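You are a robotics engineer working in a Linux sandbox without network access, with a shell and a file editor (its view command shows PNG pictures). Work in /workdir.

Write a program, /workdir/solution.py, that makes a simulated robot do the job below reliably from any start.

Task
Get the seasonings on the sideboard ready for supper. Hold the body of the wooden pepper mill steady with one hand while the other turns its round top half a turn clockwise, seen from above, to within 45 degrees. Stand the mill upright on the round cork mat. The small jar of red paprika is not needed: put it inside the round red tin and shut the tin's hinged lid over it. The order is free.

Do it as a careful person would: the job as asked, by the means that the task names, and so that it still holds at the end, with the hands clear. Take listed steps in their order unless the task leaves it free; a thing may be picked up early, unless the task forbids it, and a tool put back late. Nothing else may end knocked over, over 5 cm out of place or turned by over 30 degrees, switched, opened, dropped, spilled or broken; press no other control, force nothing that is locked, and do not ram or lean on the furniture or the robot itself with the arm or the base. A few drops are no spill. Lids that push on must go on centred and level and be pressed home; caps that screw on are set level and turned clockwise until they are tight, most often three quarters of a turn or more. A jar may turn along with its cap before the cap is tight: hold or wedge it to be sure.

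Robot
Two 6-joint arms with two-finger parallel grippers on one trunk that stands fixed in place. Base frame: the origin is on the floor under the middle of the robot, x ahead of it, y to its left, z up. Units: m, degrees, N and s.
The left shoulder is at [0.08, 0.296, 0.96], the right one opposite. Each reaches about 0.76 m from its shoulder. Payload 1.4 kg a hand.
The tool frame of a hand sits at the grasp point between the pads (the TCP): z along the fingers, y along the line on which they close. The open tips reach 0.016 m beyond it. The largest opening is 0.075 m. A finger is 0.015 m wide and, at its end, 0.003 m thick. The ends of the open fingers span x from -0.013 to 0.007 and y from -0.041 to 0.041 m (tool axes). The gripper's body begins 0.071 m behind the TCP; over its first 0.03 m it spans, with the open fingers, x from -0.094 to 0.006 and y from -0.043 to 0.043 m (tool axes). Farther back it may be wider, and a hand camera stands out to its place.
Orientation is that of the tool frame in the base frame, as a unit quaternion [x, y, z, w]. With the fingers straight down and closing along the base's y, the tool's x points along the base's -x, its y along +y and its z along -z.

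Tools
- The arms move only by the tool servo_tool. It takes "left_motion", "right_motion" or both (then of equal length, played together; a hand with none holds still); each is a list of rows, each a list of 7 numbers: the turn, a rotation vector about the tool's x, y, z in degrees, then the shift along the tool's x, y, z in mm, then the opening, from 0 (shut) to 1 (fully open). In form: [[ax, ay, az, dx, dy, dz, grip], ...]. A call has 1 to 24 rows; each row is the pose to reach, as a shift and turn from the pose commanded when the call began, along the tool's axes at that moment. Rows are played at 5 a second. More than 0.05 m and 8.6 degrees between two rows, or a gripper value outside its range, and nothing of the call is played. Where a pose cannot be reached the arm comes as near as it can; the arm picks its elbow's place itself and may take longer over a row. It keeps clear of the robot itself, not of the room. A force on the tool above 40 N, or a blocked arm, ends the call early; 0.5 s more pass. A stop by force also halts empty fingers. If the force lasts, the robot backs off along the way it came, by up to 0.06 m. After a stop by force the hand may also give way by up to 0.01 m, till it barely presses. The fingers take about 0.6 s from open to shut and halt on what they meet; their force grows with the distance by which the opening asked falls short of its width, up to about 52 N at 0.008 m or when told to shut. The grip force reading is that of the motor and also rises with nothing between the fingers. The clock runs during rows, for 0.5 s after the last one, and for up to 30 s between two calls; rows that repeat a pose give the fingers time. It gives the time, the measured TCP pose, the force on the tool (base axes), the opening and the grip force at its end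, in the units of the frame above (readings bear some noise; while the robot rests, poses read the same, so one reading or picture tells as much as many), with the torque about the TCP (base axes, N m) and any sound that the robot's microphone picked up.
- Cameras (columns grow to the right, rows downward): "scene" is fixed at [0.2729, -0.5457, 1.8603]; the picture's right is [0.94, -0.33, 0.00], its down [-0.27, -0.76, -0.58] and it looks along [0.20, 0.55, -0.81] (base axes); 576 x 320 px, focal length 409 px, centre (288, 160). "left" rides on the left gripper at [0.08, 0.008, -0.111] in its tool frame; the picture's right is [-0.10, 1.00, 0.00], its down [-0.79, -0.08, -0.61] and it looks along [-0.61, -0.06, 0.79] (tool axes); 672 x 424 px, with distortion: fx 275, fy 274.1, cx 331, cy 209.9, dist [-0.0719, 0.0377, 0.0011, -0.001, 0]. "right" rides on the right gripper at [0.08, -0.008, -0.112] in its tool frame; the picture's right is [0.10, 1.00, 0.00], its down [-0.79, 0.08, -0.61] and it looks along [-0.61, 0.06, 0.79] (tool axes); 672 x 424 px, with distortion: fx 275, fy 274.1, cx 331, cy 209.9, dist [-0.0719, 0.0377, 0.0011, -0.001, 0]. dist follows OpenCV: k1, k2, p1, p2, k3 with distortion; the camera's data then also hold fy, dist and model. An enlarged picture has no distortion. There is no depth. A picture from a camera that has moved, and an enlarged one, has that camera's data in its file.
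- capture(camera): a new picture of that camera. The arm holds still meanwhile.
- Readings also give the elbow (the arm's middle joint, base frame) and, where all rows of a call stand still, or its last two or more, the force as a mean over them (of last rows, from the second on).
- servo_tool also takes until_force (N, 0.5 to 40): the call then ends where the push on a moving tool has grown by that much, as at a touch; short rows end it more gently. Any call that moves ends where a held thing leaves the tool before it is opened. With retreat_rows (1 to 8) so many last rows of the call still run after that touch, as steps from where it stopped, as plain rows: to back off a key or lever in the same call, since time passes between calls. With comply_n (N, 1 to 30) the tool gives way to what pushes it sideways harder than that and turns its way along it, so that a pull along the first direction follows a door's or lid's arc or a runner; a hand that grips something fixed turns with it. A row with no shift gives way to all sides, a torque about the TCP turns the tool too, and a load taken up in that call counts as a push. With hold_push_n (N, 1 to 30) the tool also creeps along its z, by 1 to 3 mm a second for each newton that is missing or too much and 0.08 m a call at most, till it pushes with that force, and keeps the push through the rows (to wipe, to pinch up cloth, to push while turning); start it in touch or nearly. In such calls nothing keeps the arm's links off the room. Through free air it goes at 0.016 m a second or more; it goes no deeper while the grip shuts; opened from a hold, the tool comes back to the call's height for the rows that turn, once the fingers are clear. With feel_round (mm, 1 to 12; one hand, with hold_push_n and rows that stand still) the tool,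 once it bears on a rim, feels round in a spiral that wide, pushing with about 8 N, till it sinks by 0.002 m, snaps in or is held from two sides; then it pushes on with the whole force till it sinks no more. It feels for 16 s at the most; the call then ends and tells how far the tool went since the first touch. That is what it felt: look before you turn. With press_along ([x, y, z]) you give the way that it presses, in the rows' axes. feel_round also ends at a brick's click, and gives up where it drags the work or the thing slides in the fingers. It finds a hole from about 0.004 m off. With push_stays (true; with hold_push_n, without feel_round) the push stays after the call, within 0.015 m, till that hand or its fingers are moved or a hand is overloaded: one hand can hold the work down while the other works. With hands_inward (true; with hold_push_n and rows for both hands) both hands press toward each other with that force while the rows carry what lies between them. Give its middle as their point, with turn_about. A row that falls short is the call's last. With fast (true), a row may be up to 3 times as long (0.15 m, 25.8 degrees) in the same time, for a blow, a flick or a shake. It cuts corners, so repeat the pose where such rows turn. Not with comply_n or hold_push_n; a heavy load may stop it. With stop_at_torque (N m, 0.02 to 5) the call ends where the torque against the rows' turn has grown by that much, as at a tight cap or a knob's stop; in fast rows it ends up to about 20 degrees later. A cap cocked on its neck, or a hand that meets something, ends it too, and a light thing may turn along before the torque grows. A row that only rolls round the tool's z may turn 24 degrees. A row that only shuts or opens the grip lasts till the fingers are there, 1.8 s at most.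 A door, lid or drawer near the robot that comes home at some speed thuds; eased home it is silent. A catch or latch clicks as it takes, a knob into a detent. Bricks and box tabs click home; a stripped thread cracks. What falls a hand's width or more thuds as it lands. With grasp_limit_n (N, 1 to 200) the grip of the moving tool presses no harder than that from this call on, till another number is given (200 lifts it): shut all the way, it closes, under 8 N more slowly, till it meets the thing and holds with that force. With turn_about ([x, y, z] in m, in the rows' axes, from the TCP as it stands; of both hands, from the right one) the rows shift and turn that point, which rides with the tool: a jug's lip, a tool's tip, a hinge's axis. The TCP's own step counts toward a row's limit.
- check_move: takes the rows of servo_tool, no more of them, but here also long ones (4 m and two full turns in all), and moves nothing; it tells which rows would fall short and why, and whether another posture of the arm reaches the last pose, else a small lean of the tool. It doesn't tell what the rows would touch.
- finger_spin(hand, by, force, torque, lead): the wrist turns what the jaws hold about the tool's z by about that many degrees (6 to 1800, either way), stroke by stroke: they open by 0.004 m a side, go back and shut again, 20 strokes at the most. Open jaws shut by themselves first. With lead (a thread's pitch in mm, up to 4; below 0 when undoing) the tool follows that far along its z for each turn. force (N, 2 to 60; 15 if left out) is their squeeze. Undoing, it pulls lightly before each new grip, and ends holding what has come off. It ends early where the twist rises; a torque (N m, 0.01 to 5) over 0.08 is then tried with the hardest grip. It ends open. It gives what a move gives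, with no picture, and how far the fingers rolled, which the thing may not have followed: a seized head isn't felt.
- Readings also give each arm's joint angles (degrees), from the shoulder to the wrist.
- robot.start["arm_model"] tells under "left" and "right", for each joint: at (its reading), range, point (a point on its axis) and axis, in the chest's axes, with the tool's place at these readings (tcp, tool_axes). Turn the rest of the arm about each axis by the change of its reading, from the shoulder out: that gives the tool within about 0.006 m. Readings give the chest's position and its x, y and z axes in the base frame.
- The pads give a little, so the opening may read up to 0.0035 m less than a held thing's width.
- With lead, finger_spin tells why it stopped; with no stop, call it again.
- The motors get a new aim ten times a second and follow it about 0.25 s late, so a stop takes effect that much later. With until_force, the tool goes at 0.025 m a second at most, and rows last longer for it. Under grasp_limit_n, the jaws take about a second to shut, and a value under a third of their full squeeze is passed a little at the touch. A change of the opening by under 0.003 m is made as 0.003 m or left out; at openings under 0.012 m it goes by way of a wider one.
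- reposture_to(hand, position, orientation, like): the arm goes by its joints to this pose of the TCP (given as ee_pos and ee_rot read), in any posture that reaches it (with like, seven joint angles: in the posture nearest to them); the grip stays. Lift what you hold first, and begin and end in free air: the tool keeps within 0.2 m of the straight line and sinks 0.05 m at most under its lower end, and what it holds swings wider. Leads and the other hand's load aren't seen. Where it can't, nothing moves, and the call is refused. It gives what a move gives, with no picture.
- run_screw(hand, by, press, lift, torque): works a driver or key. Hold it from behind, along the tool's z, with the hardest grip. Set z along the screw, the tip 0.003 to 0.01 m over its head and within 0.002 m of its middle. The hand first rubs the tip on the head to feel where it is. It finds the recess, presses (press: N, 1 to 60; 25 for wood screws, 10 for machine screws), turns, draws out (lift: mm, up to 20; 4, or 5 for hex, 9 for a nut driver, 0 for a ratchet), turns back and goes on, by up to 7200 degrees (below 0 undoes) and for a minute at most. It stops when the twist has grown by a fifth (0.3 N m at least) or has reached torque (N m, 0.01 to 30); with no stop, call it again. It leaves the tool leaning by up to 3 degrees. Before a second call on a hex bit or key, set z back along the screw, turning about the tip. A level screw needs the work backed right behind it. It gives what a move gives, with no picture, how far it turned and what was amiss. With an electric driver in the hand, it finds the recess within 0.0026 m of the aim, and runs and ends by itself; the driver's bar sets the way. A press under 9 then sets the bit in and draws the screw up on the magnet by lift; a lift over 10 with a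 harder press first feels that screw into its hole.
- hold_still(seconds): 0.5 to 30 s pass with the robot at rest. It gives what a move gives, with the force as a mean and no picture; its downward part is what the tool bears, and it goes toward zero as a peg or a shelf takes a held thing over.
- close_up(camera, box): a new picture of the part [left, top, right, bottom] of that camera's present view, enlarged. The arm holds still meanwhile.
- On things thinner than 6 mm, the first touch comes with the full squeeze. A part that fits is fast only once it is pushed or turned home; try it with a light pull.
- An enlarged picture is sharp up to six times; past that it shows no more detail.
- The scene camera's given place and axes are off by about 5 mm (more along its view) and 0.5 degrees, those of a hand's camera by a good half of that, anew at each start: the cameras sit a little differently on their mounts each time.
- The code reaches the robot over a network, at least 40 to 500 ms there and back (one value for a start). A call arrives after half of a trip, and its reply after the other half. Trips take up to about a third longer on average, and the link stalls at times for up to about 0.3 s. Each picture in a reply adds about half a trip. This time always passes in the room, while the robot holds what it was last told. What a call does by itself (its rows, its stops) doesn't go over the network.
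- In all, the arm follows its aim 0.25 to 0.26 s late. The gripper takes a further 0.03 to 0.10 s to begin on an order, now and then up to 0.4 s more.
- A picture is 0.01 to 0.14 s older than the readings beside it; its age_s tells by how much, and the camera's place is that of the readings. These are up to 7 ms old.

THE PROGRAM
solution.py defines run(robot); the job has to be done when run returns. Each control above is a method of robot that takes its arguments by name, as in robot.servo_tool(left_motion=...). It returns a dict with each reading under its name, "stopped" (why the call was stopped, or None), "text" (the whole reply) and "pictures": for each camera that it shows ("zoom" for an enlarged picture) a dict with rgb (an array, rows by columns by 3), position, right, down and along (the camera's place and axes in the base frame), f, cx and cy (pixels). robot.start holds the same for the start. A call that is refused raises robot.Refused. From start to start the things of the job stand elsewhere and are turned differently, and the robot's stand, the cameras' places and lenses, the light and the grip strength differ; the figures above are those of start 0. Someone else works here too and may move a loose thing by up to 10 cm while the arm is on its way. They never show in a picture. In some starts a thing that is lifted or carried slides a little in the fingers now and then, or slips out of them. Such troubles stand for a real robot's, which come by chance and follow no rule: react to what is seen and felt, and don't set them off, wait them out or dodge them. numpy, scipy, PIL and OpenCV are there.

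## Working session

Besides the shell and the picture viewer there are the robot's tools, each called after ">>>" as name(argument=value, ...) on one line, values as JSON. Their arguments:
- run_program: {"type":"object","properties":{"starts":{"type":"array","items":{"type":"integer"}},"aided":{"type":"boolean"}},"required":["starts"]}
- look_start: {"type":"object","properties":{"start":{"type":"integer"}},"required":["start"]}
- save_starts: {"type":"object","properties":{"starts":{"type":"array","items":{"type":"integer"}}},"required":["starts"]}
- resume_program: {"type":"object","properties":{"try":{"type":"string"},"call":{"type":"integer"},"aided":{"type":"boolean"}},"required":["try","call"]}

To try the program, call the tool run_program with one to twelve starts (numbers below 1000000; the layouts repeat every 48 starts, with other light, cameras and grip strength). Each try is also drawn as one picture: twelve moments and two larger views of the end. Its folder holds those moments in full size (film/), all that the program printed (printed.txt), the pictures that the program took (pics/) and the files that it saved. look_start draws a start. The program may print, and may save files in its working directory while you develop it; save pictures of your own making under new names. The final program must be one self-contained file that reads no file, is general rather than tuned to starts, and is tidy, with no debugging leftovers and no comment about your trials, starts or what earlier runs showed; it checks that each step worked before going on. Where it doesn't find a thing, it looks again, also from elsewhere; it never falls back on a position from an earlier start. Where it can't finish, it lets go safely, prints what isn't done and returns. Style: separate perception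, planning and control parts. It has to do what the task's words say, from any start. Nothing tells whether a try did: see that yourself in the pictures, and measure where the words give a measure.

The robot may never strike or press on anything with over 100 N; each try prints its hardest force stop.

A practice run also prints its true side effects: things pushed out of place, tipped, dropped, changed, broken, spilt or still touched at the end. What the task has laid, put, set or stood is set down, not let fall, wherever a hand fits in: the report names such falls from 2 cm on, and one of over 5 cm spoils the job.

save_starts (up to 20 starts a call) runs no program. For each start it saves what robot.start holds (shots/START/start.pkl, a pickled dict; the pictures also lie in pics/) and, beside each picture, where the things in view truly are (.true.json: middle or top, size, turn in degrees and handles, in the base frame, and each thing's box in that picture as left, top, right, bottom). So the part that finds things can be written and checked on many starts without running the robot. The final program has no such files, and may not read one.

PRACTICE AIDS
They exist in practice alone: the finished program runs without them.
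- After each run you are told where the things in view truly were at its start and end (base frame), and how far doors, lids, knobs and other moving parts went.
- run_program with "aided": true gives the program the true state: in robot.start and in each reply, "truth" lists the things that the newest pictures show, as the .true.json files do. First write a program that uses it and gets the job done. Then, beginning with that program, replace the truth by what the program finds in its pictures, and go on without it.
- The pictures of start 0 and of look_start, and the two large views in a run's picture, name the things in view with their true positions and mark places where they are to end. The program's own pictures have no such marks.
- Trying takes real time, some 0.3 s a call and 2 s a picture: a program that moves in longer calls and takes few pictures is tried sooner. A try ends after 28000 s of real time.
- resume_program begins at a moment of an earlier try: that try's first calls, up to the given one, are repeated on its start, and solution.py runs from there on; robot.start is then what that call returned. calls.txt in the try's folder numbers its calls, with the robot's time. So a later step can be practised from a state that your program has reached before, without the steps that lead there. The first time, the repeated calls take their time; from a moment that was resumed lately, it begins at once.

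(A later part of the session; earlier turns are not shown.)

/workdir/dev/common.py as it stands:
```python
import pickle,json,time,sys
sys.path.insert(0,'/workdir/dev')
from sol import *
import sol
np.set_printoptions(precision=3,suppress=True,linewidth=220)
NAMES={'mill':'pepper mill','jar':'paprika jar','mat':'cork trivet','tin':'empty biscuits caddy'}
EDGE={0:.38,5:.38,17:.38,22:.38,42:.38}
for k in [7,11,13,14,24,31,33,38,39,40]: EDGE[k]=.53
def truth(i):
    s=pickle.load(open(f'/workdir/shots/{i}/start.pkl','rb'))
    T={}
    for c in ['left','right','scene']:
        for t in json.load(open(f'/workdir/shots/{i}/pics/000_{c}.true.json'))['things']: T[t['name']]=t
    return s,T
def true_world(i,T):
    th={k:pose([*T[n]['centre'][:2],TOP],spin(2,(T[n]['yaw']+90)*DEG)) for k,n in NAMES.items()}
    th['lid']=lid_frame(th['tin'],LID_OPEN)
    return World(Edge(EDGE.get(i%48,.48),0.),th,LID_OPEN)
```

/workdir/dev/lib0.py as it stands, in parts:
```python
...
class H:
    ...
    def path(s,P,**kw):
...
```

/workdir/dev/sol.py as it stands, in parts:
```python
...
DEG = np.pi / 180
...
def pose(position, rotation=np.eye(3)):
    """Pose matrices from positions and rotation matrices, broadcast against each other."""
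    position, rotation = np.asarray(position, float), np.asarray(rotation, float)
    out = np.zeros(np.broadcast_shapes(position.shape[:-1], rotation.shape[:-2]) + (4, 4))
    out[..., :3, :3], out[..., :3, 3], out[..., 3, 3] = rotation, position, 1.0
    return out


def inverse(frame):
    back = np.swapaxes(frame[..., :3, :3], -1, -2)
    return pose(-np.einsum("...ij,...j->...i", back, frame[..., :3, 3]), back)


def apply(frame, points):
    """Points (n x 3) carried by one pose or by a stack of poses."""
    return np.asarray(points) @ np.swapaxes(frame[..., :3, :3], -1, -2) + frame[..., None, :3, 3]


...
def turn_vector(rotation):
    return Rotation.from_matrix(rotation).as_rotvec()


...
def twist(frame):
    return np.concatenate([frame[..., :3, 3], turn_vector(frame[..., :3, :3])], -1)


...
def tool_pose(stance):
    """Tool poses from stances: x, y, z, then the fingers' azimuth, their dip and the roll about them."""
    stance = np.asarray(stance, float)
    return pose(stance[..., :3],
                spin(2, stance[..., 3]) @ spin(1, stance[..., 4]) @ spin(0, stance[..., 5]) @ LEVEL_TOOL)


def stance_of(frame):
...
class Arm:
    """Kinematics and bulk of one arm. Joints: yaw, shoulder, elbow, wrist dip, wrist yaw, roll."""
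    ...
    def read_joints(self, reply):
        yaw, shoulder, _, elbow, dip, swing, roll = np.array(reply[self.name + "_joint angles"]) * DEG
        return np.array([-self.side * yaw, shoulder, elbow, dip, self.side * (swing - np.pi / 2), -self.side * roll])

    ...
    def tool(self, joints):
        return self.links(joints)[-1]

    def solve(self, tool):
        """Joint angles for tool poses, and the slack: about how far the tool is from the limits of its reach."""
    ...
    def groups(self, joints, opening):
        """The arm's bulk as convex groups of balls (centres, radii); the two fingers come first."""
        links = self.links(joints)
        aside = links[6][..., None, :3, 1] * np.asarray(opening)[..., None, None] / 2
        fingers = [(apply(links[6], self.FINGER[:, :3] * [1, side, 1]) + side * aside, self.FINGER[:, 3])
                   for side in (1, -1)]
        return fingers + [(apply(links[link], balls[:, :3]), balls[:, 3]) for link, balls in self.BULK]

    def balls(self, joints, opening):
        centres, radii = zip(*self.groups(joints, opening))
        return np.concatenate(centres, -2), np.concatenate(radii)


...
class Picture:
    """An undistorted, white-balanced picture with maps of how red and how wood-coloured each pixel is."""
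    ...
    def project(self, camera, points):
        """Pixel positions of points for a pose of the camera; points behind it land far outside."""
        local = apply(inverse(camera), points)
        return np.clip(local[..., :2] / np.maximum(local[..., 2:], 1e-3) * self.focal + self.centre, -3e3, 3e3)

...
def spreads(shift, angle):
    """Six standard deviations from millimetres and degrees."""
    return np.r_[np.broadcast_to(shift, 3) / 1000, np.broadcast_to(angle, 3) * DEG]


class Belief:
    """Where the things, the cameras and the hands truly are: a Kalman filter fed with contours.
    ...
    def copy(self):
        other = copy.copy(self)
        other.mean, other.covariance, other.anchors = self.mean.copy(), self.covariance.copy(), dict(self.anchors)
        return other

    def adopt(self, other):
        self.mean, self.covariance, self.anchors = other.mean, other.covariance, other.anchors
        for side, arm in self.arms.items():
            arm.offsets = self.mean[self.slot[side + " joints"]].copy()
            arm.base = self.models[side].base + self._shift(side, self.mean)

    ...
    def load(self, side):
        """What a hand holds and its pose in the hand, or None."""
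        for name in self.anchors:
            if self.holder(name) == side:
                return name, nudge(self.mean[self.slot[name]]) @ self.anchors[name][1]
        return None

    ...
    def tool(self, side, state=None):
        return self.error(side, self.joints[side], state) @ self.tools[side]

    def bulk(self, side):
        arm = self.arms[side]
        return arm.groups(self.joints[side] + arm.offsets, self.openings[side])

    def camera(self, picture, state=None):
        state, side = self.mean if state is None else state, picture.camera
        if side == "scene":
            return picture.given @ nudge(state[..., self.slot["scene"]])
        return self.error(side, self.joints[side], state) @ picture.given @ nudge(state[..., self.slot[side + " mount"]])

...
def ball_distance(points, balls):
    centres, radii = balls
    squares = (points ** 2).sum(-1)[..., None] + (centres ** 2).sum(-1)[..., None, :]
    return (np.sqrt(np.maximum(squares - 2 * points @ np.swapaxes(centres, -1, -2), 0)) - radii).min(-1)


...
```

```bash
cd /workdir; cut -c1-230 runs/015_start0/log.txt | sed -n '18,140p'
```

```text
  t34 r 17 [272, -325, 1078, 31, 40, 0] lag [-0.2 -0.1  1.6] [ 0.3 -0.2  0.7] w74.9 F [ 0.4  2.9 -3.3]  
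 see 4 right  tin*(469,-254,0) mat*(485,338,0) mill*(446,169,-0) jar*(570,4,-0) lid*105 | chi1 tin 0.90/0.9 lid 0.68/0.4 jar 0.83/1.0 mill 0.70/1.0 mat 1.00/0.8 sway [-0.1  0.1  0.1]
 edge 382 0.0
== survey None turned 0 [array([-0.2,  0.1, -0.2, -5.7,  1. , -3. ]), array([ 0.1, -0.2, -0.1, -3.9, -1.4,  1.4])]
 see 5 left ['jar'] tin*(469,-254,0) mat*(485,338,0) mill*(446,170,-0) jar*(570,4,-0) lid*105 | chi0 mill 0.90/1.0 jar 0.82/0.7 tin 0.86/1.0 lid 0.86/0.5 mat 0.99/1.0 sway [-0.2 -0.   0. ]
 plan_carry right margin 16.8 2.3s {'pick': [570, 4, 990, 14, 41, 0], 'put': [489, -249, 1000, 14, 46, 0]}
 plan_path right margin 30.1 2.2s {}
  t50 r 22 [502, -15, 1008, 14, 41, 0] lag [ 0.6  2.1 -2.7] [-0.2  0.1 -0.2] w74.9 F [-2.4 -2.4 -1.1]  
 see 6 right ['jar'] tin(470,-254,-0) mat*(485,338,0) mill*(446,170,-0) jar*(571,4,-0) lid105 | chi1 jar 0.86/1.0 mill 0.73/0.4 mat 0.97/0.3 sway [ 0.4 -0.1  0.4]
  t53 r 3 [527, -6, 1001, 14, 41, 0] lag [ 2.8 -0.  -2. ] [-0.2  0.3  0. ] w74.9 F [-6.7 -4.9 -2.8]  
 see 7 right ['jar'] tin(469,-254,-0) mat*(485,338,0) mill(446,169,-0) jar*(571,4,-0) lid105 | chi6 jar 0.84/1.0 mat 1.00/0.3 sway [0.6 1.  0.2]
  t57 r 5 [569, 4, 994, 14, 41, 0] lag [ 1.5 -0.9 -3.7] [-0.1  0.5  0.1] w74.9 F [-8.9 -5.3 -3.4]  
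  t58 r 1 [570, 3, 992, 14, 41, 0] lag [ 2.   0.1 -5.4] [-0.1  0.7  0.2] w74.9 F [-3.5 -2.1 -0.7]  
  t59 r 1 [572, 4, 989, 14, 42, 0] lag [ 1.1 -0.2 -4.6] [-0.3  0.4 -0. ] w74.9 F [-4.3 -2.4 -0.3]  
  t61 r 2 [572, 4, 988, 14, 42, 0] lag [ 1.1 -0.4 -3.8] [-0.   0.3  0.1] w41.0 F [-0.7 -1.4  0.9]  
  t62 r 2 [571, 4, 990, 14, 43, 0] lag [3.4 0.6 2.8] [ 0.4 -0.5  0.1] w41.0 F [-7.6 -4.5 -4.1]  
 see 8 right  tin(469,-254,-0) mat(485,338,0) mill(446,169,-0) jar*(569,3,3) lid105 | chi0 jar 0.83/0.7 sway [0.2 0.3 0.1] tilt 2
 see 9 left ['tin'] tin(469,-254,-0) mat*(485,338,0) mill*(446,169,-0) jar*(567,2,2) lid105 | chi0 mill 0.94/1.0 jar 0.73/0.3 tin 0.12/0.9 lid -0.03/0.5 mat 0.99/1.0 sway [-0.2  0.   0.1] tilt 2
 see 10 right ['tin'] tin(469,-254,-0) mat(485,338,0) mill(446,169,-0) jar*(569,3,3) lid105 | chi0 jar 0.83/0.7 sway [0.4 0.3 0.1] tilt 2
 see 11 scene ['tin'] tin*(531,-296,0) mat(486,338,0) mill(446,170,-0) jar(569,3,3) lid*105 | chi0 lid 0.06/1.0 tin 0.02/1.0 jar 0.90/0.2 sway  tilt 2
 plan_put right margin 11.0 1.0s {'put': [541, -296, 997, 0, 45, 0]}
 plan_path right margin 13.8 2.7s {}
  t80 r 18 [518, -290, 1099, 9, 47, 0] lag [3.2 0.6 1.8] [-0.  -0.7  0.7] w41.0 F [-3.6  0.6 -1.4]  
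 see 12 right  tin*(531,-296,-0) mat(486,338,0) mill(446,170,-0) jar*(512,-291,113) lid*105 | chi1 jar 0.53/0.7 tin 1.00/0.4 lid 0.71/0.6 sway [-0.3 -0.4  0.1] tilt 6
 plan_put right margin 11.1 1.4s {'put': [541, -296, 997, 0, 45, 0]}
  t86 r 10 [540, -297, 997, 0, 47, 0] lag [ 3.   0.9 -0.1] [ 0.  -0.7 -0.3] w41.0 F [ 1.  -1.1  1.3]  
  t87 r 1 [542, -296, 995, 0, 46, 0] lag [2.3 1.  7.4] [-0.1 -1.5 -0.1] w41.0 F [ 2.1 -0.2  0.7]  
  t88 r 1 [541, -296, 997, 0, 46, 0] lag [ 2.3  0.5 12.6] [-0.2 -2.1 -0. ] w41.0 F [ 7.9 -0.3  1. ]  
  t89 r 1 [541, -296, 1001, 0, 45, 0] lag [ 2.6  0.2 13.7] [-0.2 -2.2  0.1] w41.0 F [ 0.8 -1.1 -2.9]  
  t90 r 1 [542, -295, 1000, 0, 45, 0] lag [ 1.8 -0.4  8. ] [-0.2 -1.9 -0. ] w41.0 F [ 5.2 -1.   1. ]  
  t92 r 2 [543, -295, 1002, 0, 44, 0] lag [ 0.5 -0.2  6.1] [-0.2 -1.   0.1] w57.7 F [2.1 0.  0.2]  
  t94 r 10 [520, -288, 1120, 9, 44, -1] lag [-0.4 -1.  -0.1] [-0.   0.1  0.1] w57.7 F [ 1.1 -0.7  1.5]  
== stow_jar None turned 0 [array([-0.2,  0.1, -0.2, -5.7,  1. , -3. ]), array([ 0.2,  0.1, -0. , -3.9, -1.3,  1.4])]
 see 13 right ['lid'] tin*(531,-296,-0) mat(486,338,0) mill(446,170,-0) lid*105 | chi0 tin 1.00/0.4 lid 0.63/0.8 sway [-0.5 -0.2 -0.2]
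 plan_lid right margin 20.0 4.5s {'swing': [484, -307, 1069, -6, 30, -79]}
  t102 r 2 [520, -288, 1120, 10, 44, -1] lag [-0.7 -0.3 -0. ] [-0.   0.1  0.1] w65.9 F [2.1 0.2 2.3]  
 plan_path right margin 9.9 1.2s {}
  t109 r 21 [543, -439, 1130, 43, 0, 15] lag [-0.1 -2.5 -0.7] [ 0.1 -0.1  0.1] w65.9 F [-6.2  5.  -1.8]  
 see 14 right ['lid'] tin(531,-296,-0) mat(486,338,0) mill(447,170,-0) lid105 | chi1 lid 0.74/0.7 sway [-0.3  0.4 -0.3]
 see 15 left ['lid'] tin*(531,-296,-0) mat*(486,338,0) mill*(447,170,-0) lid*105 | chi1 mill 0.97/1.0 tin 0.85/1.0 lid 0.89/0.4 mat 0.99/1.0 sway [-0.2  0.   0.1]
  t115 r 6 [584, -401, 1134, 44, -1, 15] lag [ 2.5  0.4 -3.4] [-0.1  0.5 -0.2] w65.9 F [-2.  -0.2 -1.2]  
  t116 r 1 [586, -400, 1130, 43, 0, 15] lag [ 3.1  0.2 -2.6] [-0.1  0.1 -0.2] w65.9 F [-4.1  2.3  0.3]  
  t122 r 24 [488, -307, 1069, -5, 30, -78] lag [-0.2  0.4 -3.8] [-0.6  0.7 -0.2] w39.0 F [-2.1 -0.7 -0.6]  
  t124 r 5 [447, -303, 1093, -6, 30, -79] lag [-2.7  0.8 -2.6] [ 0.2  0.4 -0.3] w39.0 F [ 3.1 -1.   1.6]  {'heard': 'thud'}
   TEXT , 0.344] | right_ft_force: [3.1, -1.0, 1.6] | right_moment: [-0.02, -0.09, 0.1] | right_width: 0.039 | right_finger_force: 0.0 | right_joint angles: [10.5, -14.2, 0.0, 117.7, 21.3, 103.1, -71.9] | right_elbow: [0.016, -0.3
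 plan_path right margin 27.2 0.0s {}
  t128 r 16 [279, -330, 1081, 31, 40, 0] lag [ 0.  -0.4  2.2] [ 0.4 -0.2  0.3] w39.0 F [-0.3  5.  -4.1]  
 see 16 right ['lid'] tin*(531,-296,-0) mat*(486,338,0) mill*(447,170,-0) lid*-1 | chi0 lid 0.58/0.7 tin 0.90/0.6 mill 0.71/1.0 mat 1.00/0.8 sway [-0.2  0.3  0. ]
== shut_lid None turned 0 [array([-0.2,  0.1, -0.2, -5.7,  1. , -3. ]), array([ 0.2,  0. , -0. , -4. , -1.3,  1.4])]
 see 17 left ['mill'] tin*(531,-296,-0) mat*(486,338,0) mill*(447,170,-0) lid*-1 | chi0 mill 0.96/1.0 lid 0.60/1.0 tin 0.92/0.7 mat 0.99/1.0 sway [-0.2  0.   0.1]
 plan_turning left margin 10.9 3.1s {'foot': [447.0, 170.0, 930.0], 'angles': [-40.0, 0.0, 80.0, 22.0]}
 plan_turning right margin 13.5 1.7s {'foot': [447.0, 170.0, 930.0], 'angles': [32.0, 0.0, -56.0, 45.0]}
  t140 r 2 [278, -329, 1081, 31, 41, 0] lag [ 0.4 -0.4  1.7] [ 0.3 -0.2  0.2] w74.9 F [-0.5  0.4 -2.6]  
 plan_path right margin 18.9 0.0s {}
  t148 r 31 [387, 131, 954, 32, 1, 0] lag [0.2 2.4 1.4] [ 0.2 -0.8 -0.1] w74.9 F [-1.3 -4.3  2.5]  
 see 18 right ['mill'] tin(531,-296,-0) mat(486,338,0) mill(447,170,-0) lid-1 | chi0 mat 0.00/0.3 sway [-0.  0. -0.]
 see 19 left ['mill'] tin(531,-296,-0) mat*(486,338,0) mill*(447,170,-0) lid-0 | chi0 mill 0.97/1.0 lid 0.66/0.9 tin 1.00/0.1 mat 0.98/1.0 sway [-0.2  0.   0.1]
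  t156 r 3 [410, 146, 958, 31, 0, 1] lag [ 1.3  1.5 -3.8] [-0.8 -0.1  0.2] w74.9 F [-1.6 -3.   1.9]  
 see 20 right ['mill'] tin(531,-296,-0) mat(486,338,0) mill(447,170,-0) lid-0 | chi0 mat 0.00/0.5 sway [-0.  0. -0.]
 see 21 left ['mill'] tin(531,-296,0) mat*(486,338,0) mill*(447,170,-0) lid-0 | chi0 mill 0.99/0.8 lid 0.69/0.6 mat 0.99/1.0 sway [-0.2  0.   0.1]
  t163 r 4 [444, 169, 956, 31, 0, 1] lag [ 3.1  0.1 -5.2] [-0.8  0.1  0.1] w74.9 F [-3.5 -4.2  2. ]  
  t164 r 1 [448, 170, 950, 32, 0, 0] lag [ 2.1 -0.1 -4.5] [-0.6  0.2 -0. ] w74.9 F [-3.7 -4.2  1.8]  
  t166 r 2 [448, 170, 950, 32, 0, 0] lag [ 1.9  0.  -4.7] [-0.5  0.2  0.1] w51.5 F [-2.3 -3.2  0.7]  
  t167 l 2 [269, 334, 1080, -33, 40, 0] lag [-0.3 -0.8 -0.3] [-0.3  0.3 -0.2] w65.9 F [-1.1 -0.6 -0.2]  
 plan_path left margin 2.0 0.0s {}
  t169 l 8 [384, 218, 1032, -38, 46, 0] lag [ 8.6 -4.3 -0. ] [-0.5 -0.8 -0.3] w65.9 F [-4.7  2.7 -1.6]  
 see 22 left ['mill'] tin(531,-296,0) mat*(486,338,0) mill*(447,168,-0) lid-0 | chi2 mill 0.88/0.4 lid 0.51/0.3 mat 0.99/0.4 sway [ 0.4  0.7 -0.3]
  t174 l 3 [404, 208, 1028, -37, 47, 1] lag [ 11.1 -13.7  -2.9] [-1.4 -1.  -0.9] w65.9 F [-3.8  6.5  3.4]  
 see 23 left ['mill'] tin(531,-297,0) mat*(487,337,0) mill*(463,152,-0) lid-0 | chi1 mill 0.26/0.5 lid 0.56/0.5 mat 0.99/0.4 sway [ 0.4  0.7 -0.4]
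== turn_top Trouble('the mill is not where it was') turned 0 [array([-0.1,  0. , -0.1, -5.7,  1. , -2.8]), array([ 0.1,  0.1, -0. , -4. , -1.3,  1.4])]
Traceback (most recent call last):
  File "solution.py", line 1631, in run
    try: _run(robot)
         ~~~~^^^^^^^
  File "solution.py", line 1568, in run
    job.turn_top()
    ~~~~~~~~~~~~^^
  File "solution.py", line 1586, in new
    try: r = old(*a, **k)
             ~~~^^^^^^^^^
  File "solution.py", line 1541, in turn_top
    begin = self.close_in(turner, "mill", reach, HEAD_OPENING)[1]
            ~~~~~~~~~~~~~^^^^^^^^^^^^^^^^^^^^^^^^^^^^^^^^^^^^^
  File "solution.py", line 1401, in close_in
    near = corrected(0.012)
  File "solution.py", line 1392, in corrected
    raise Trouble(f"the {name} is not where it was")
<run_path>.Trouble: the mill is not where it was
```

View /workdir/runs/015_start0/film.png

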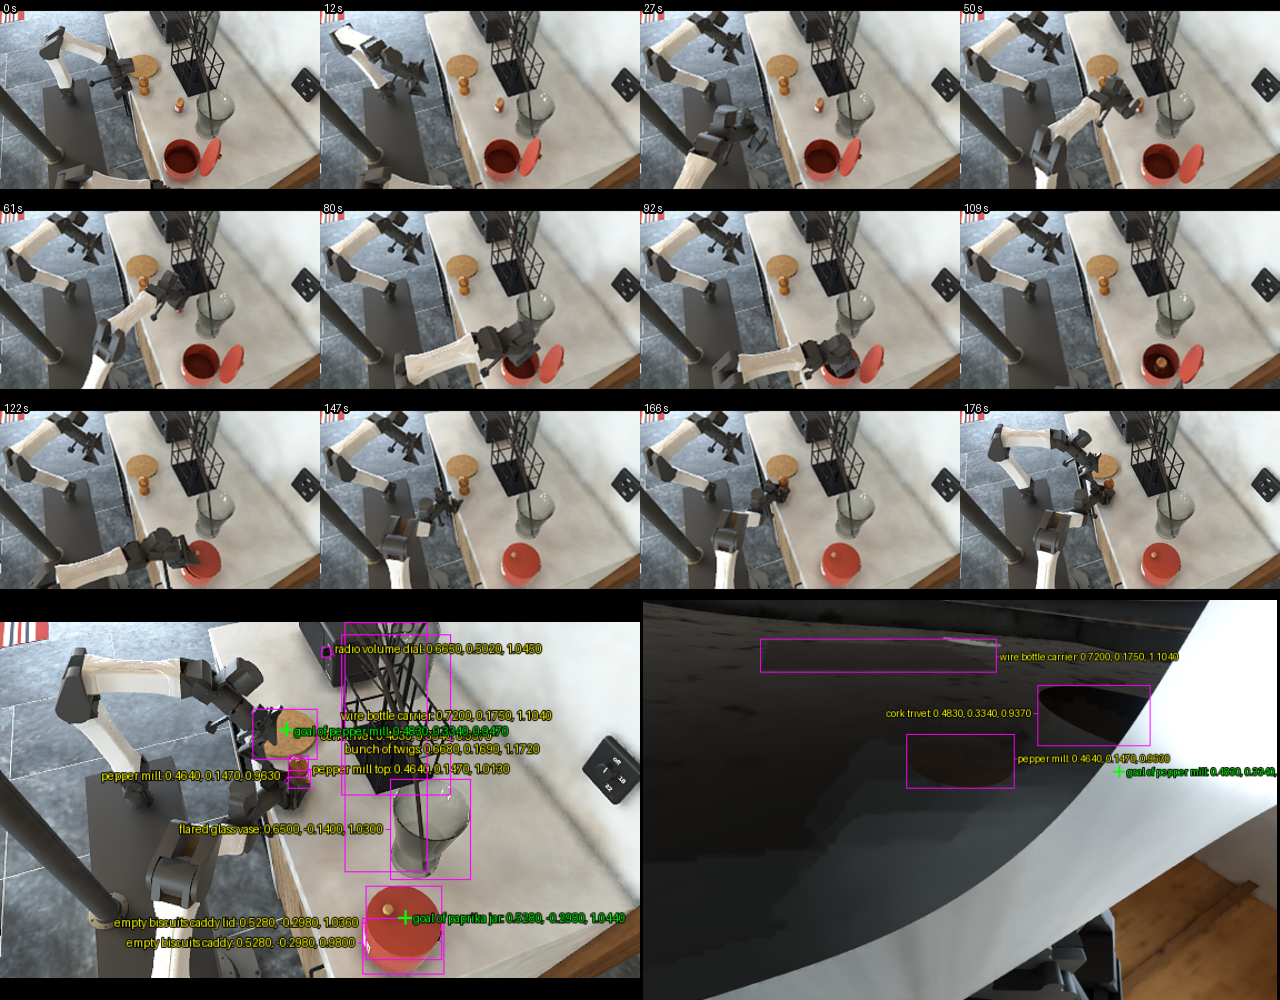

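```bash
cd /workdir; export OMP_NUM_THREADS=1; python - <<'E'
import sys; sys.path.insert(0,'dev')
from common import *
s,rec=pickle.load(open('runs/015_start0/rec.pkl','rb'))
arms={n:Arm(n,s) for n in('left','right')}
for k in (21,22,23):
    b=Belief(arms,s); bd=rec[k][2]; b.joints,b.tools,b.openings,b.mean=bd['joints'],bd['tools'],bd['openings'],bd['mean']; b.anchors=bd['anchors']; b.adopt(b)
    print(k,[ (n,(stance_of(b.tool(n))/[.001,.001,.001,DEG,DEG,DEG]).round()) for n in arms])
    for nm,L,R in (('true',b.bulk('left'),b.bulk('right')),('read',*[b.models[n].groups(b.joints[n],b.openings[n]) for n in arms])):
        D=np.array([[(ball_distance(l[0],r)-l[1]).min() for r in R] for l in L]); print(nm,(D*1e3).round().min(),np.unravel_index(D.argmin(),D.shape))
    if k==23: print((D*1e3).round())
E
ls runs/015_start0/film; tail -5 runs/015_start0/calls.txt; python - <<'E'
import cv2,numpy as np
a=[cv2.imread('/workdir/runs/015_start0/see%03d.jpg'%k) for k in (21,22,23,12)]
cv2.imwrite('/workdir/dev/v.png',np.vstack([np.hstack(a[:2]),np.hstack(a[2:])]))
E
```

```text
21 [('left', array([ 269.,  334., 1080.,  -33.,   40.,   -0.])), ('right', array([410., 146., 958.,  31.,  -0.,   1.]))]
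true 150.0 (np.int64(1), np.int64(0))
read 144.0 (np.int64(1), np.int64(0))
22 [('left', array([ 385.,  219., 1033.,  -38.,   46.,   -0.])), ('right', array([452., 166., 950.,  31.,   0.,  -0.]))]
true 14.0 (np.int64(1), np.int64(0))
read 22.0 (np.int64(1), np.int64(2))
23 [('left', array([ 405.,  211., 1033.,  -37.,   47.,    1.])), ('right', array([465., 152., 950.,  28.,   0.,  -0.]))]
true 17.0 (np.int64(1), np.int64(0))
read 23.0 (np.int64(1), np.int64(2))
[[ 60. 126.  74. 103. 150. 134. 228. 399.]
 [ 27.  95.  23.  49.  99.  58. 156. 312.]
 [ 88. 131.  85. 116. 174.  86. 184. 322.]
 [103. 154. 103. 137. 198. 110. 208. 344.]
 [142. 203. 142. 173. 229. 149. 240. 380.]
 [165. 202. 167. 201. 265. 164. 262. 343.]
 [239. 283. 234. 259. 320. 206. 279. 351.]
 [328. 388. 317. 286. 341. 282. 302. 376.]]
00_0s.png
01_12s.png
02_27s.png
03_50s.png
04_61s.png
05_80s.png
06_92s.png
07_109s.png
08_122s.png
09_147s.png
10_166s.png
11_176s.png
84 171.9 s hold_still
85 172.2 s capture
86 174.4 s servo_tool
87 175.7 s hold_still
88 176.0 s capture
```

View /workdir/dev/v.png

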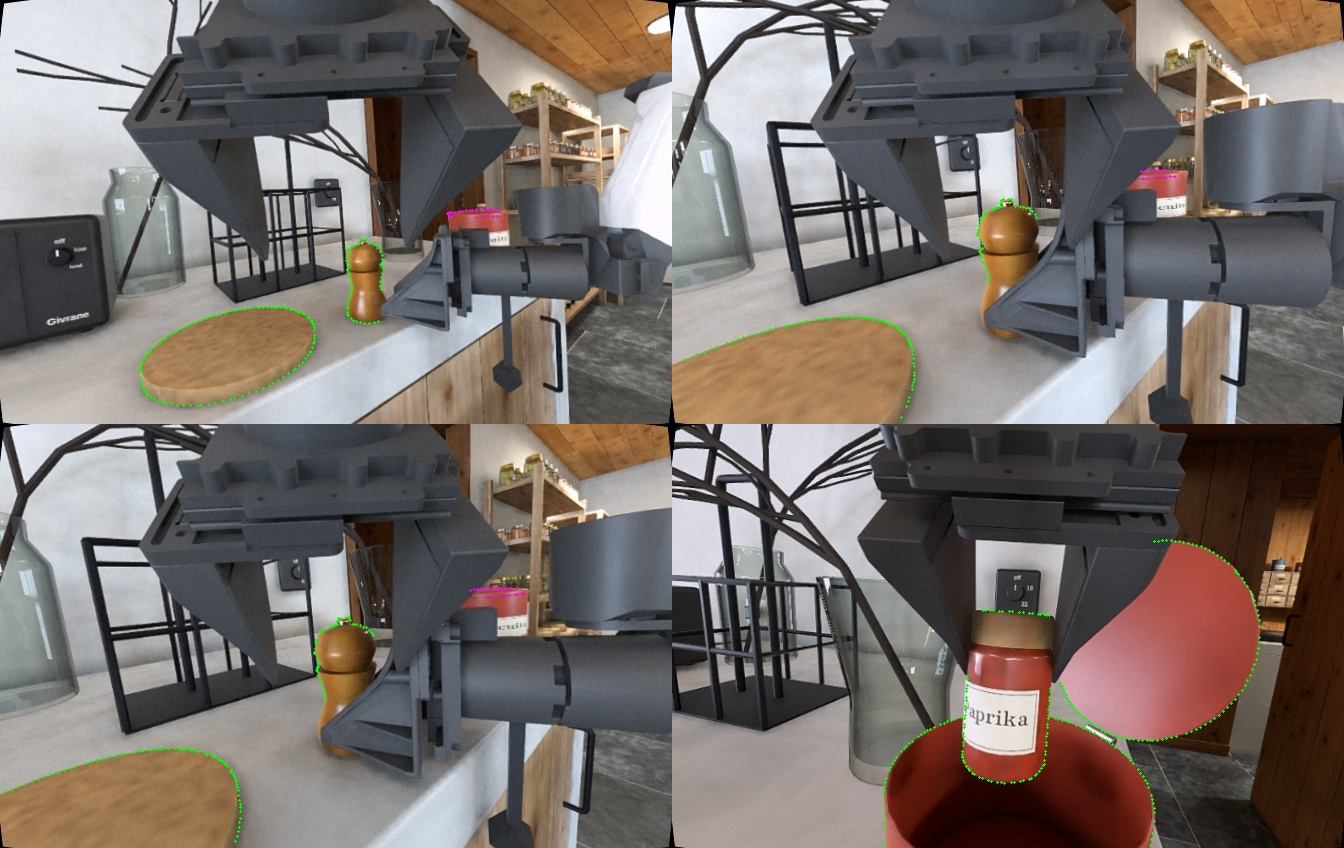

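```bash
cd /workdir; sed -n 76,88p runs/015_start0/calls.txt | tr '\n' ';'; cat dev/sol.py > solution.py; cat >> solution.py <<'E'

def run(robot):
    s=robot.start; print([k for k in s])
    T=pose(s['left_ee_pos'],Rotation.from_quat(s['left_ee_rot']).as_matrix())
    for st in ([.39,.225,1.04,-38*DEG,46*DEG,0],[.41,.20,1.03,-38*DEG,46*DEG,0],[.44,.17,1.017,-38*DEG,46*DEG,0]):
        D=inverse(T)@tool_pose(np.array([st]))
        rows=np.c_[turn_vector(D[:,:3,:3])/DEG,D[:,:3,3]*1000,[.88]]
        r=robot.check_move(left_motion=rows.tolist()); print({k:v for k,v in r.items() if k!='pictures'})
E
```

```text
76 160.1 s hold_still;77 160.4 s capture;78 162.7 s servo_tool;79 163.6 s servo_tool;80 165.5 s servo_tool;81 166.9 s servo_tool;82 169.4 s servo_tool;83 170.7 s hold_still;84 171.9 s hold_still;85 172.2 s capture;86 174.4 s servo_tool;87 175.7 s hold_still;88 176.0 s capture;
```

>>> resume_program(try="015_start0", call=81)

```text
start 0: the program ran to its end; ended at 168 s after 3 calls; force stops 0; side effects: pepper mill is still touched; picture: runs/016_start0/film.png
truly, at the start (base frame, m): pepper mill middle [0.444, 0.166, 0.963], turned -25.0 degrees; pepper mill top middle [0.444, 0.166, 1.013], turned to 0.0 degrees (shut 0.0, open 360.0); cork trivet middle [0.483, 0.334, 0.937], turned 167.0 degrees; paprika jar middle [0.569, 0.001, 0.967], turned -93.0 degrees; empty biscuits caddy middle [0.468, -0.256, 0.98], turned -130.0 degrees; empty biscuits caddy lid middle [0.543, -0.318, 1.101], turned to 105.0 degrees (shut 0.0, open 105.0); wine cooler dial middle [0.415, 0.457, 0.812], turned to 70.0 degrees (shut 0.0, open 140.0); wire bottle carrier middle [0.72, 0.175, 1.104], turned -90.0 degrees
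truly, at the end (base frame, m): pepper mill middle [0.444, 0.167, 0.963], turned -25.0 degrees; pepper mill top middle [0.444, 0.167, 1.014], turned to 0.0 degrees (shut 0.0, open 360.0); cork trivet middle [0.483, 0.334, 0.937], turned 167.0 degrees; paprika jar middle [0.534, -0.299, 0.973], turned -108.0 degrees; empty biscuits caddy middle [0.528, -0.298, 0.98], turned -133.0 degrees; empty biscuits caddy lid middle [0.528, -0.298, 1.036], turned to -0.0 degrees (shut 0.0, open 105.0); wire bottle carrier middle [0.72, 0.175, 1.104], turned -90.0 degrees; wine cooler dial middle [0.415, 0.457, 0.812], turned to 70.0 degrees (shut 0.0, open 140.0); bunch of twigs middle [0.668, 0.169, 1.172], turned -89.0 degrees; flared glass vase middle [0.65, -0.14, 1.03], turned -90.0 degrees; radio volume dial middle [0.665, 0.502, 1.045], turned to 0.0 degrees (shut 0.0, open 140.0)
truly, parts that move: pepper mill top turns from 0 (shut) to 360 (open) degrees: 0 at the start, 0 to 0 on the way, 0 at the end; empty biscuits caddy lid turns from 0 (shut) to 105 (open) degrees: 105 at the start, -0 to 105 on the way, -0 at the end; wine cooler dial turns from 0 (shut) to 140 (open) degrees: 70 at the start, 70 to 70 on the way, 70 at the end; radio volume dial turns from 0 (shut) to 140 (open) degrees: 0 at the start, 0 to 0 on the way, 0 at the end
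['stopped', 'text', 'clock', 'left_ee_pos', 'left_ee_rot', 'left_ft_force', 'left_mean force', 'left_moment', 'left_width', 'left_finger_force', 'left_joint angles', 'left_elbow', 'right_ee_pos', 'right_ee_rot', 'right_ft_force', 'right_mean force', 'right_moment', 'right_width', 'right_finger_force', 'right_joint angles', 'right_elbow', "left joints allow a turn about the tool's z of", 'chest position', 'chest axes', 'pictures', 'arm_model']
{'stopped': None, 'text': 'every row is in reach', 'every row is in reach': ''}
{'stopped': None, 'text': 'every row is in reach', 'every row is in reach': ''}
{'stopped': None, 'text': 'every row is in reach', 'every row is in reach': ''}
```

```bash
cd /workdir; export OMP_NUM_THREADS=1; python - <<'E'
import sys; sys.path.insert(0,'dev')
from common import *
s,rec=pickle.load(open('runs/015_start0/rec.pkl','rb'))
for k in (21,22,23): print([(stance_of(rec[k][2]['tools'][n])/[.001,.001,.001,DEG,DEG,DEG]).round() for n in ('left','right')])
E
cat dev/sol.py > solution.py; cat >> solution.py <<'E'

def run(robot):
    s=robot.start
    T=pose(s['left_ee_pos'],Rotation.from_quat(s['left_ee_rot']).as_matrix())
    arms={n:Arm(n,s) for n in('left','right')}; R=arms['right'].balls(arms['right'].read_joints(s),s['right_width'])
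    for k in range(7):
        st=np.array([.395+.008*k,.235-.012*k,1.012-.003*k,-38*DEG,52*DEG,0])
        c,r=arms['left'].balls(arms['left'].solve(tool_pose(st))[0],.066)
        D=inverse(T)@tool_pose(np.array([st]))
        rows=np.c_[turn_vector(D[:,:3,:3])/DEG,D[:,:3,3]*1000,[.88]]
        print('%.0f'%((ball_distance(c,R)-r).min()*1e3),robot.check_move(left_motion=rows.tolist())['text'])
E
```

```text
[array([ 278.,  320., 1068.,  -38.,   42.,   -4.]), array([423., 140., 939.,  32.,   3.,  -2.])]
[array([ 390.,  216., 1015.,  -43.,   50.,   -3.]), array([465., 160., 931.,  32.,   4.,  -3.])]
[array([ 409.,  206., 1012.,  -42.,   51.,   -2.]), array([477., 146., 931.,  29.,   4.,  -3.])]
```

>>> resume_program(try="015_start0", call=81)

```text
start 0: the program ran to its end; ended at 169 s after 7 calls; force stops 0; side effects: pepper mill is still touched; picture: runs/017_start0/film.png
truly, at the start (base frame, m): pepper mill middle [0.444, 0.166, 0.963], turned -25.0 degrees; pepper mill top middle [0.444, 0.166, 1.013], turned to 0.0 degrees (shut 0.0, open 360.0); cork trivet middle [0.483, 0.334, 0.937], turned 167.0 degrees; paprika jar middle [0.569, 0.001, 0.967], turned -93.0 degrees; empty biscuits caddy middle [0.468, -0.256, 0.98], turned -130.0 degrees; empty biscuits caddy lid middle [0.543, -0.318, 1.101], turned to 105.0 degrees (shut 0.0, open 105.0); wine cooler dial middle [0.415, 0.457, 0.812], turned to 70.0 degrees (shut 0.0, open 140.0); wire bottle carrier middle [0.72, 0.175, 1.104], turned -90.0 degrees
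truly, at the end (base frame, m): pepper mill middle [0.444, 0.167, 0.963], turned -25.0 degrees; pepper mill top middle [0.444, 0.167, 1.014], turned to 0.0 degrees (shut 0.0, open 360.0); cork trivet middle [0.483, 0.334, 0.937], turned 167.0 degrees; empty biscuits caddy middle [0.528, -0.298, 0.98], turned -133.0 degrees; empty biscuits caddy lid middle [0.528, -0.298, 1.036], turned to -0.0 degrees (shut 0.0, open 105.0); wire bottle carrier middle [0.72, 0.175, 1.104], turned -90.0 degrees; bunch of twigs middle [0.668, 0.169, 1.172], turned -89.0 degrees; flared glass vase middle [0.65, -0.14, 1.03], turned -90.0 degrees; radio volume dial middle [0.665, 0.502, 1.045], turned to 0.0 degrees (shut 0.0, open 140.0)
truly, parts that move: pepper mill top turns from 0 (shut) to 360 (open) degrees: 0 at the start, 0 to 0 on the way, 0 at the end; empty biscuits caddy lid turns from 0 (shut) to 105 (open) degrees: 105 at the start, -0 to 105 on the way, -0 at the end; wine cooler dial turns from 0 (shut) to 140 (open) degrees: 70 at the start, 70 to 70 on the way, 70 at the end; radio volume dial turns from 0 (shut) to 140 (open) degrees: 0 at the start, 0 to 0 on the way, 0 at the end
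20 every row is in reach
7 every row is in reach
-3 every row is in reach
-9 every row is in reach
-13 every row is in reach
-4 every row is in reach
-3 every row is in reach
```

```bash
cd /workdir; export OMP_NUM_THREADS=1; cat > dev/ov.py <<'E'
# overlay of the other arm's balls on recorded pictures: run k box...
from common import *
s,rec=pickle.load(open(f'/workdir/runs/{sys.argv[1]}/rec.pkl','rb')); out=[]
arms={n:Arm(n,s) for n in('left','right')}
for k in map(int,sys.argv[3:]):
    c,p,bd,_,_=rec[k]; b=Belief(arms,s); b.joints,b.tools,b.openings,b.mean,b.anchors=(bd[x] for x in('joints','tools','openings','mean','anchors')); b.adopt(b)
    pic=Picture(c,p); cam=b.camera(pic); Z=3
    im=cv2.resize(((pic.rgb.clip(0,255)/255)**.6*255).astype(np.uint8)[:,:,::-1],None,fx=Z,fy=Z,interpolation=cv2.INTER_CUBIC)
    for n in arms:
        for j,(C,R) in enumerate(b.bulk(n)[:3]):
            if n==c and j==2: continue
            px=pic.project(cam,C); d=apply(inverse(cam),C)[:,2]
            for q,r in zip(px,R/d*pic.focal[0]):
                if r>0: cv2.circle(im,tuple(((q+.5)*Z).astype(int).tolist()),int(r*Z),[(0,255,0),(0,255,255),(255,100,0)][j],1)
    if c!='scene': im=im[::-1,::-1]
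    x0,y0,x1,y1=(int(v)*Z for v in sys.argv[2].split(',')); out.append(im[y0:y1,x0:x1])
cv2.imwrite('/workdir/dev/v.png',np.hstack(out))
E
python dev/ov.py 015_start0 290,130,510,380 22 23
```

```text
(no output)
```

View /workdir/dev/v.png

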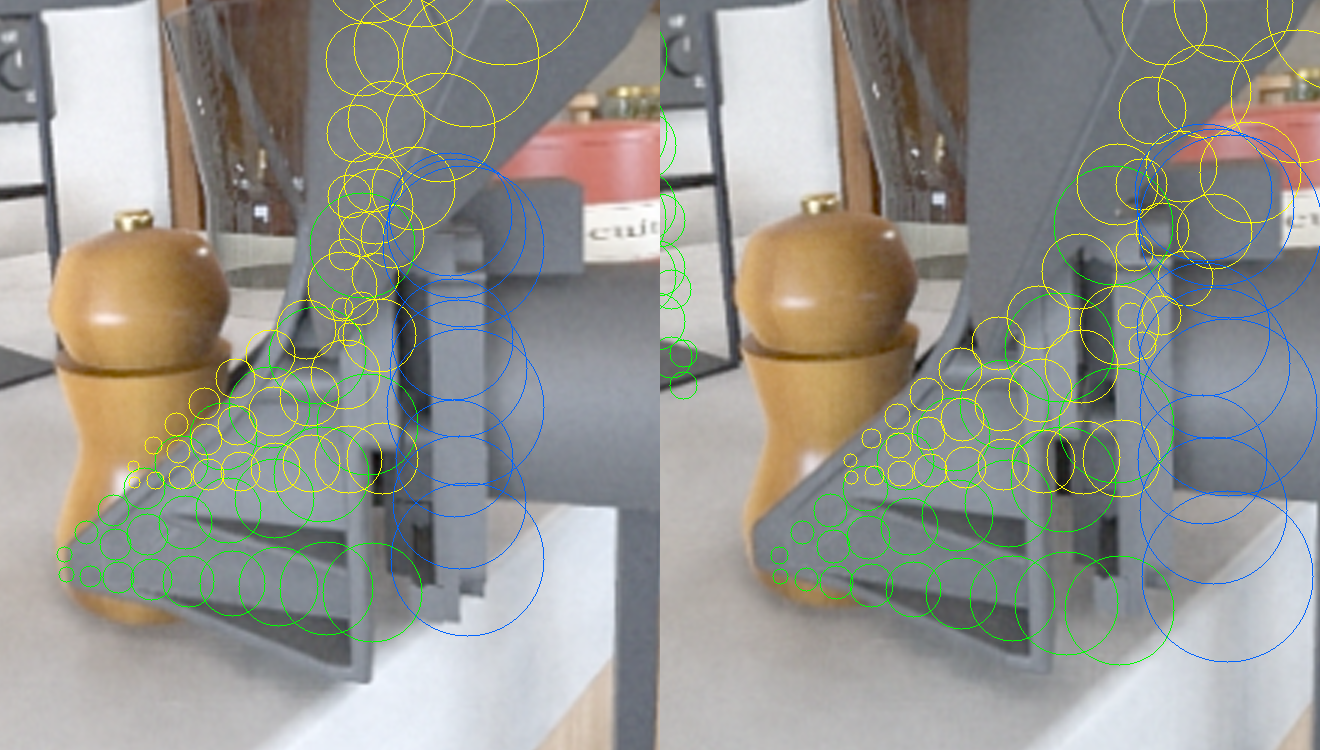

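```bash
cd /workdir; export OMP_NUM_THREADS=1; python - <<'E'
import sys; sys.path.insert(0,'dev')
from common import *
s,rec=pickle.load(open('runs/015_start0/rec.pkl','rb'))
arms={n:Arm(n,s) for n in('left','right')}
for k in (5,7,8,12,13,14,20,21,22,23):
    c,p,bd,_,_=rec[k]
    print(k,c,[(twist(inverse(bd['tools'][n])@arms[n].tool(bd['joints'][n]))/spreads(1,1)).round(1) for n in arms],(inverse(bd['tools'][c])@Picture(c,p).given)[:3,3].round(4)*1e3,bd['openings'])
E
```

```text
5 left [array([ 0.2,  0.1,  0.3,  0. ,  0.1, -0. ]), array([-0.1, -0.2, -0.1, -0. ,  0. ,  0. ])] [  80.8    8.3 -111.7] {'left': 0.0749, 'right': 0.0749}
7 right [array([-0.3, -0.1,  0.1, -0. ,  0. ,  0. ]), array([-0. , -0.3,  0.1,  0.1,  0. , -0. ])] [  80.2   -7.8 -111.2] {'left': 0.0749, 'right': 0.0749}
8 right [array([-0.4, -0.4,  0.2,  0.1,  0. ,  0. ]), array([-0.2, -0.4,  0. , -0.1,  0.1, -0. ])] [  80.    -7.9 -111.6] {'left': 0.0749, 'right': 0.041}
12 right [array([-0.4,  0.3,  0.3, -0. ,  0. ,  0.1]), array([-0. , -0.2,  0.1, -0.1,  0. ,  0. ])] [  80.    -7.9 -111.5] {'left': 0.0749, 'right': 0.041}
13 right [array([-0. , -0.1,  0.3,  0. ,  0.1, -0. ]), array([ 0.1, -0.4,  0.4,  0.1,  0.1,  0.1])] [  80.2   -7.7 -111.2] {'left': 0.0749, 'right': 0.0577}
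14 right [array([ 0.1, -0.1,  0.4,  0. ,  0.1, -0. ]), array([ 0. , -0.1,  0.1,  0. ,  0. , -0. ])] [  80.2   -7.6 -111.7] {'left': 0.0749, 'right': 0.0659}
20 right [array([-0.5, -0.1,  0.2, -0. , -0.2, -0. ]), array([-0.2, -0.7,  0.1,  0.1, -0.1, -0. ])] [  80.2   -7.6 -111.8] {'left': 0.0749, 'right': 0.0749}
21 left [array([-0.5, -0. ,  0.2, -0. , -0.2,  0.1]), array([-0.1, -0.7, -0.1,  0.1, -0.1, -0. ])] [  80.5    7.9 -111.4] {'left': 0.0749, 'right': 0.0749}
22 left [array([ 0.1, -0.3,  0.3,  0.1,  0.1, -0. ]), array([ 0.8,  0.1, -0. , -0.1,  0. , -0.1])] [  80.4    8.  -111.6] {'left': 0.0659, 'right': 0.0515}
23 left [array([ 0.2, -0.1,  0.1, -0.1,  0.1, -0.1]), array([-0.1,  0.4,  0.2, -0.1, -0. , -0. ])] [  80.6    7.8 -111.9] {'left': 0.0659, 'right': 0.0515}
```

```bash
cd /workdir; export OMP_NUM_THREADS=1; cat >> dev/common.py <<'E'
def restore(s,entry):
    b=Belief({n:Arm(n,s) for n in('left','right')},s); bd=copy.deepcopy(entry[2])
    for k in bd:
        if k not in('arms','models'): setattr(b,k,bd[k])
    b.adopt(b); return b
E
sed -i 's/c,p,bd,_,_=rec\[k\]; b=Belief.*/c,p,bd,_,_=rec[k]; b=restore(s,rec[k]); L,R=b.bulk("left"),b.bulk("right"); D=np.array([[(ball_distance(l[0],r)-l[1]).min() for r in R] for l in L]); print(k,D.min(),np.unravel_index(D.argmin(),D.shape))/' dev/ov.py; python dev/ov.py 015_start0 290,130,510,380 22 23
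```

```text
22 0.006096836126946258 (np.int64(1), np.int64(0))
23 0.003633012799803625 (np.int64(1), np.int64(0))
```

View /workdir/dev/v.png

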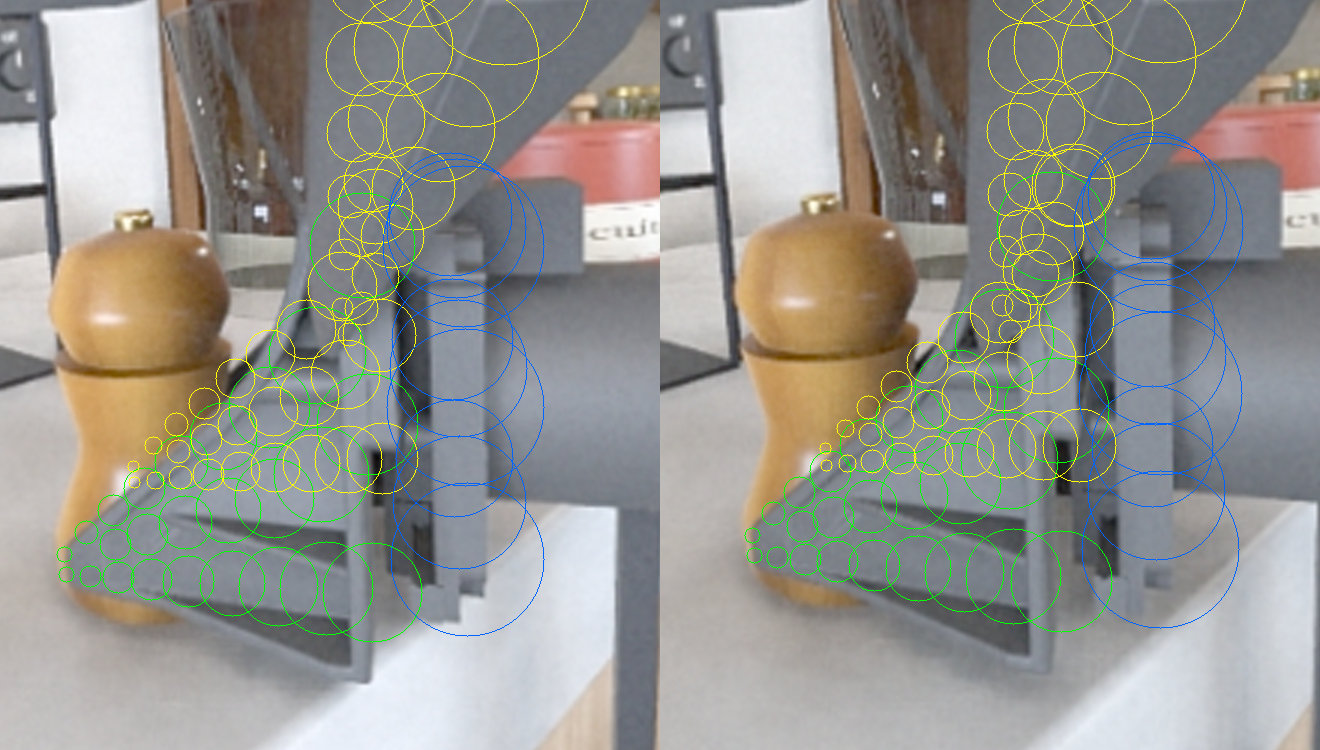

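```bash
cd /workdir; export OMP_NUM_THREADS=1; cat > dev/ov2.py <<'E'
from common import *
s,rec=pickle.load(open(f'/workdir/runs/015_start0/rec.pkl','rb')); out=[]
V=np.array([(7,0,16),(7,3,16),(-3,0,16),(-3,3,16),(7,0,-62),(7,30,-62),(-40,30,-62),(-92,0,-62),(-92,6,-62)])/1000
Ed=[(0,1),(0,2),(0,4),(1,5),(4,5),(5,6),(3,6),(2,7),(6,8),(7,8)]
for k,box in ((22,(280,150,500,380)),(21,(330,10,550,240)),(21,(100,40,320,270))):
    c,p,bd,_,_=rec[k]; b=restore(s,rec[k]); pic=Picture(c,p); cam=b.camera(pic); Z=3
    im=cv2.resize(((pic.rgb.clip(0,255)/255)**.6*255).astype(np.uint8)[:,:,::-1],None,fx=Z,fy=Z,interpolation=cv2.INTER_CUBIC)
    for n in ('left','right'):
        for sg in (1,-1):
            if n!=c and (k==21 or sg==-1) or n==c and k==22: continue
            px=pic.project(cam,apply(b.tool(n),(V+[0,b.openings[n]/2,0])*[1,sg,1]))
            for i,j in Ed: cv2.line(im,*[tuple(((px[m]+.5)*Z).astype(int).tolist()) for m in(i,j)],(0,255,0),1)
    im=im[::-1,::-1]; x0,y0,x1,y1=(v*Z for v in box); out.append(im[y0:y1,x0:x1])
print(b.mean[b.slot['left mount']]/spreads(1,1))
cv2.imwrite('/workdir/dev/v.png',np.hstack(out))
E
python dev/ov2.py
```

```text
[-0.153  1.163 -0.777  0.005 -0.054 -0.084]
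```

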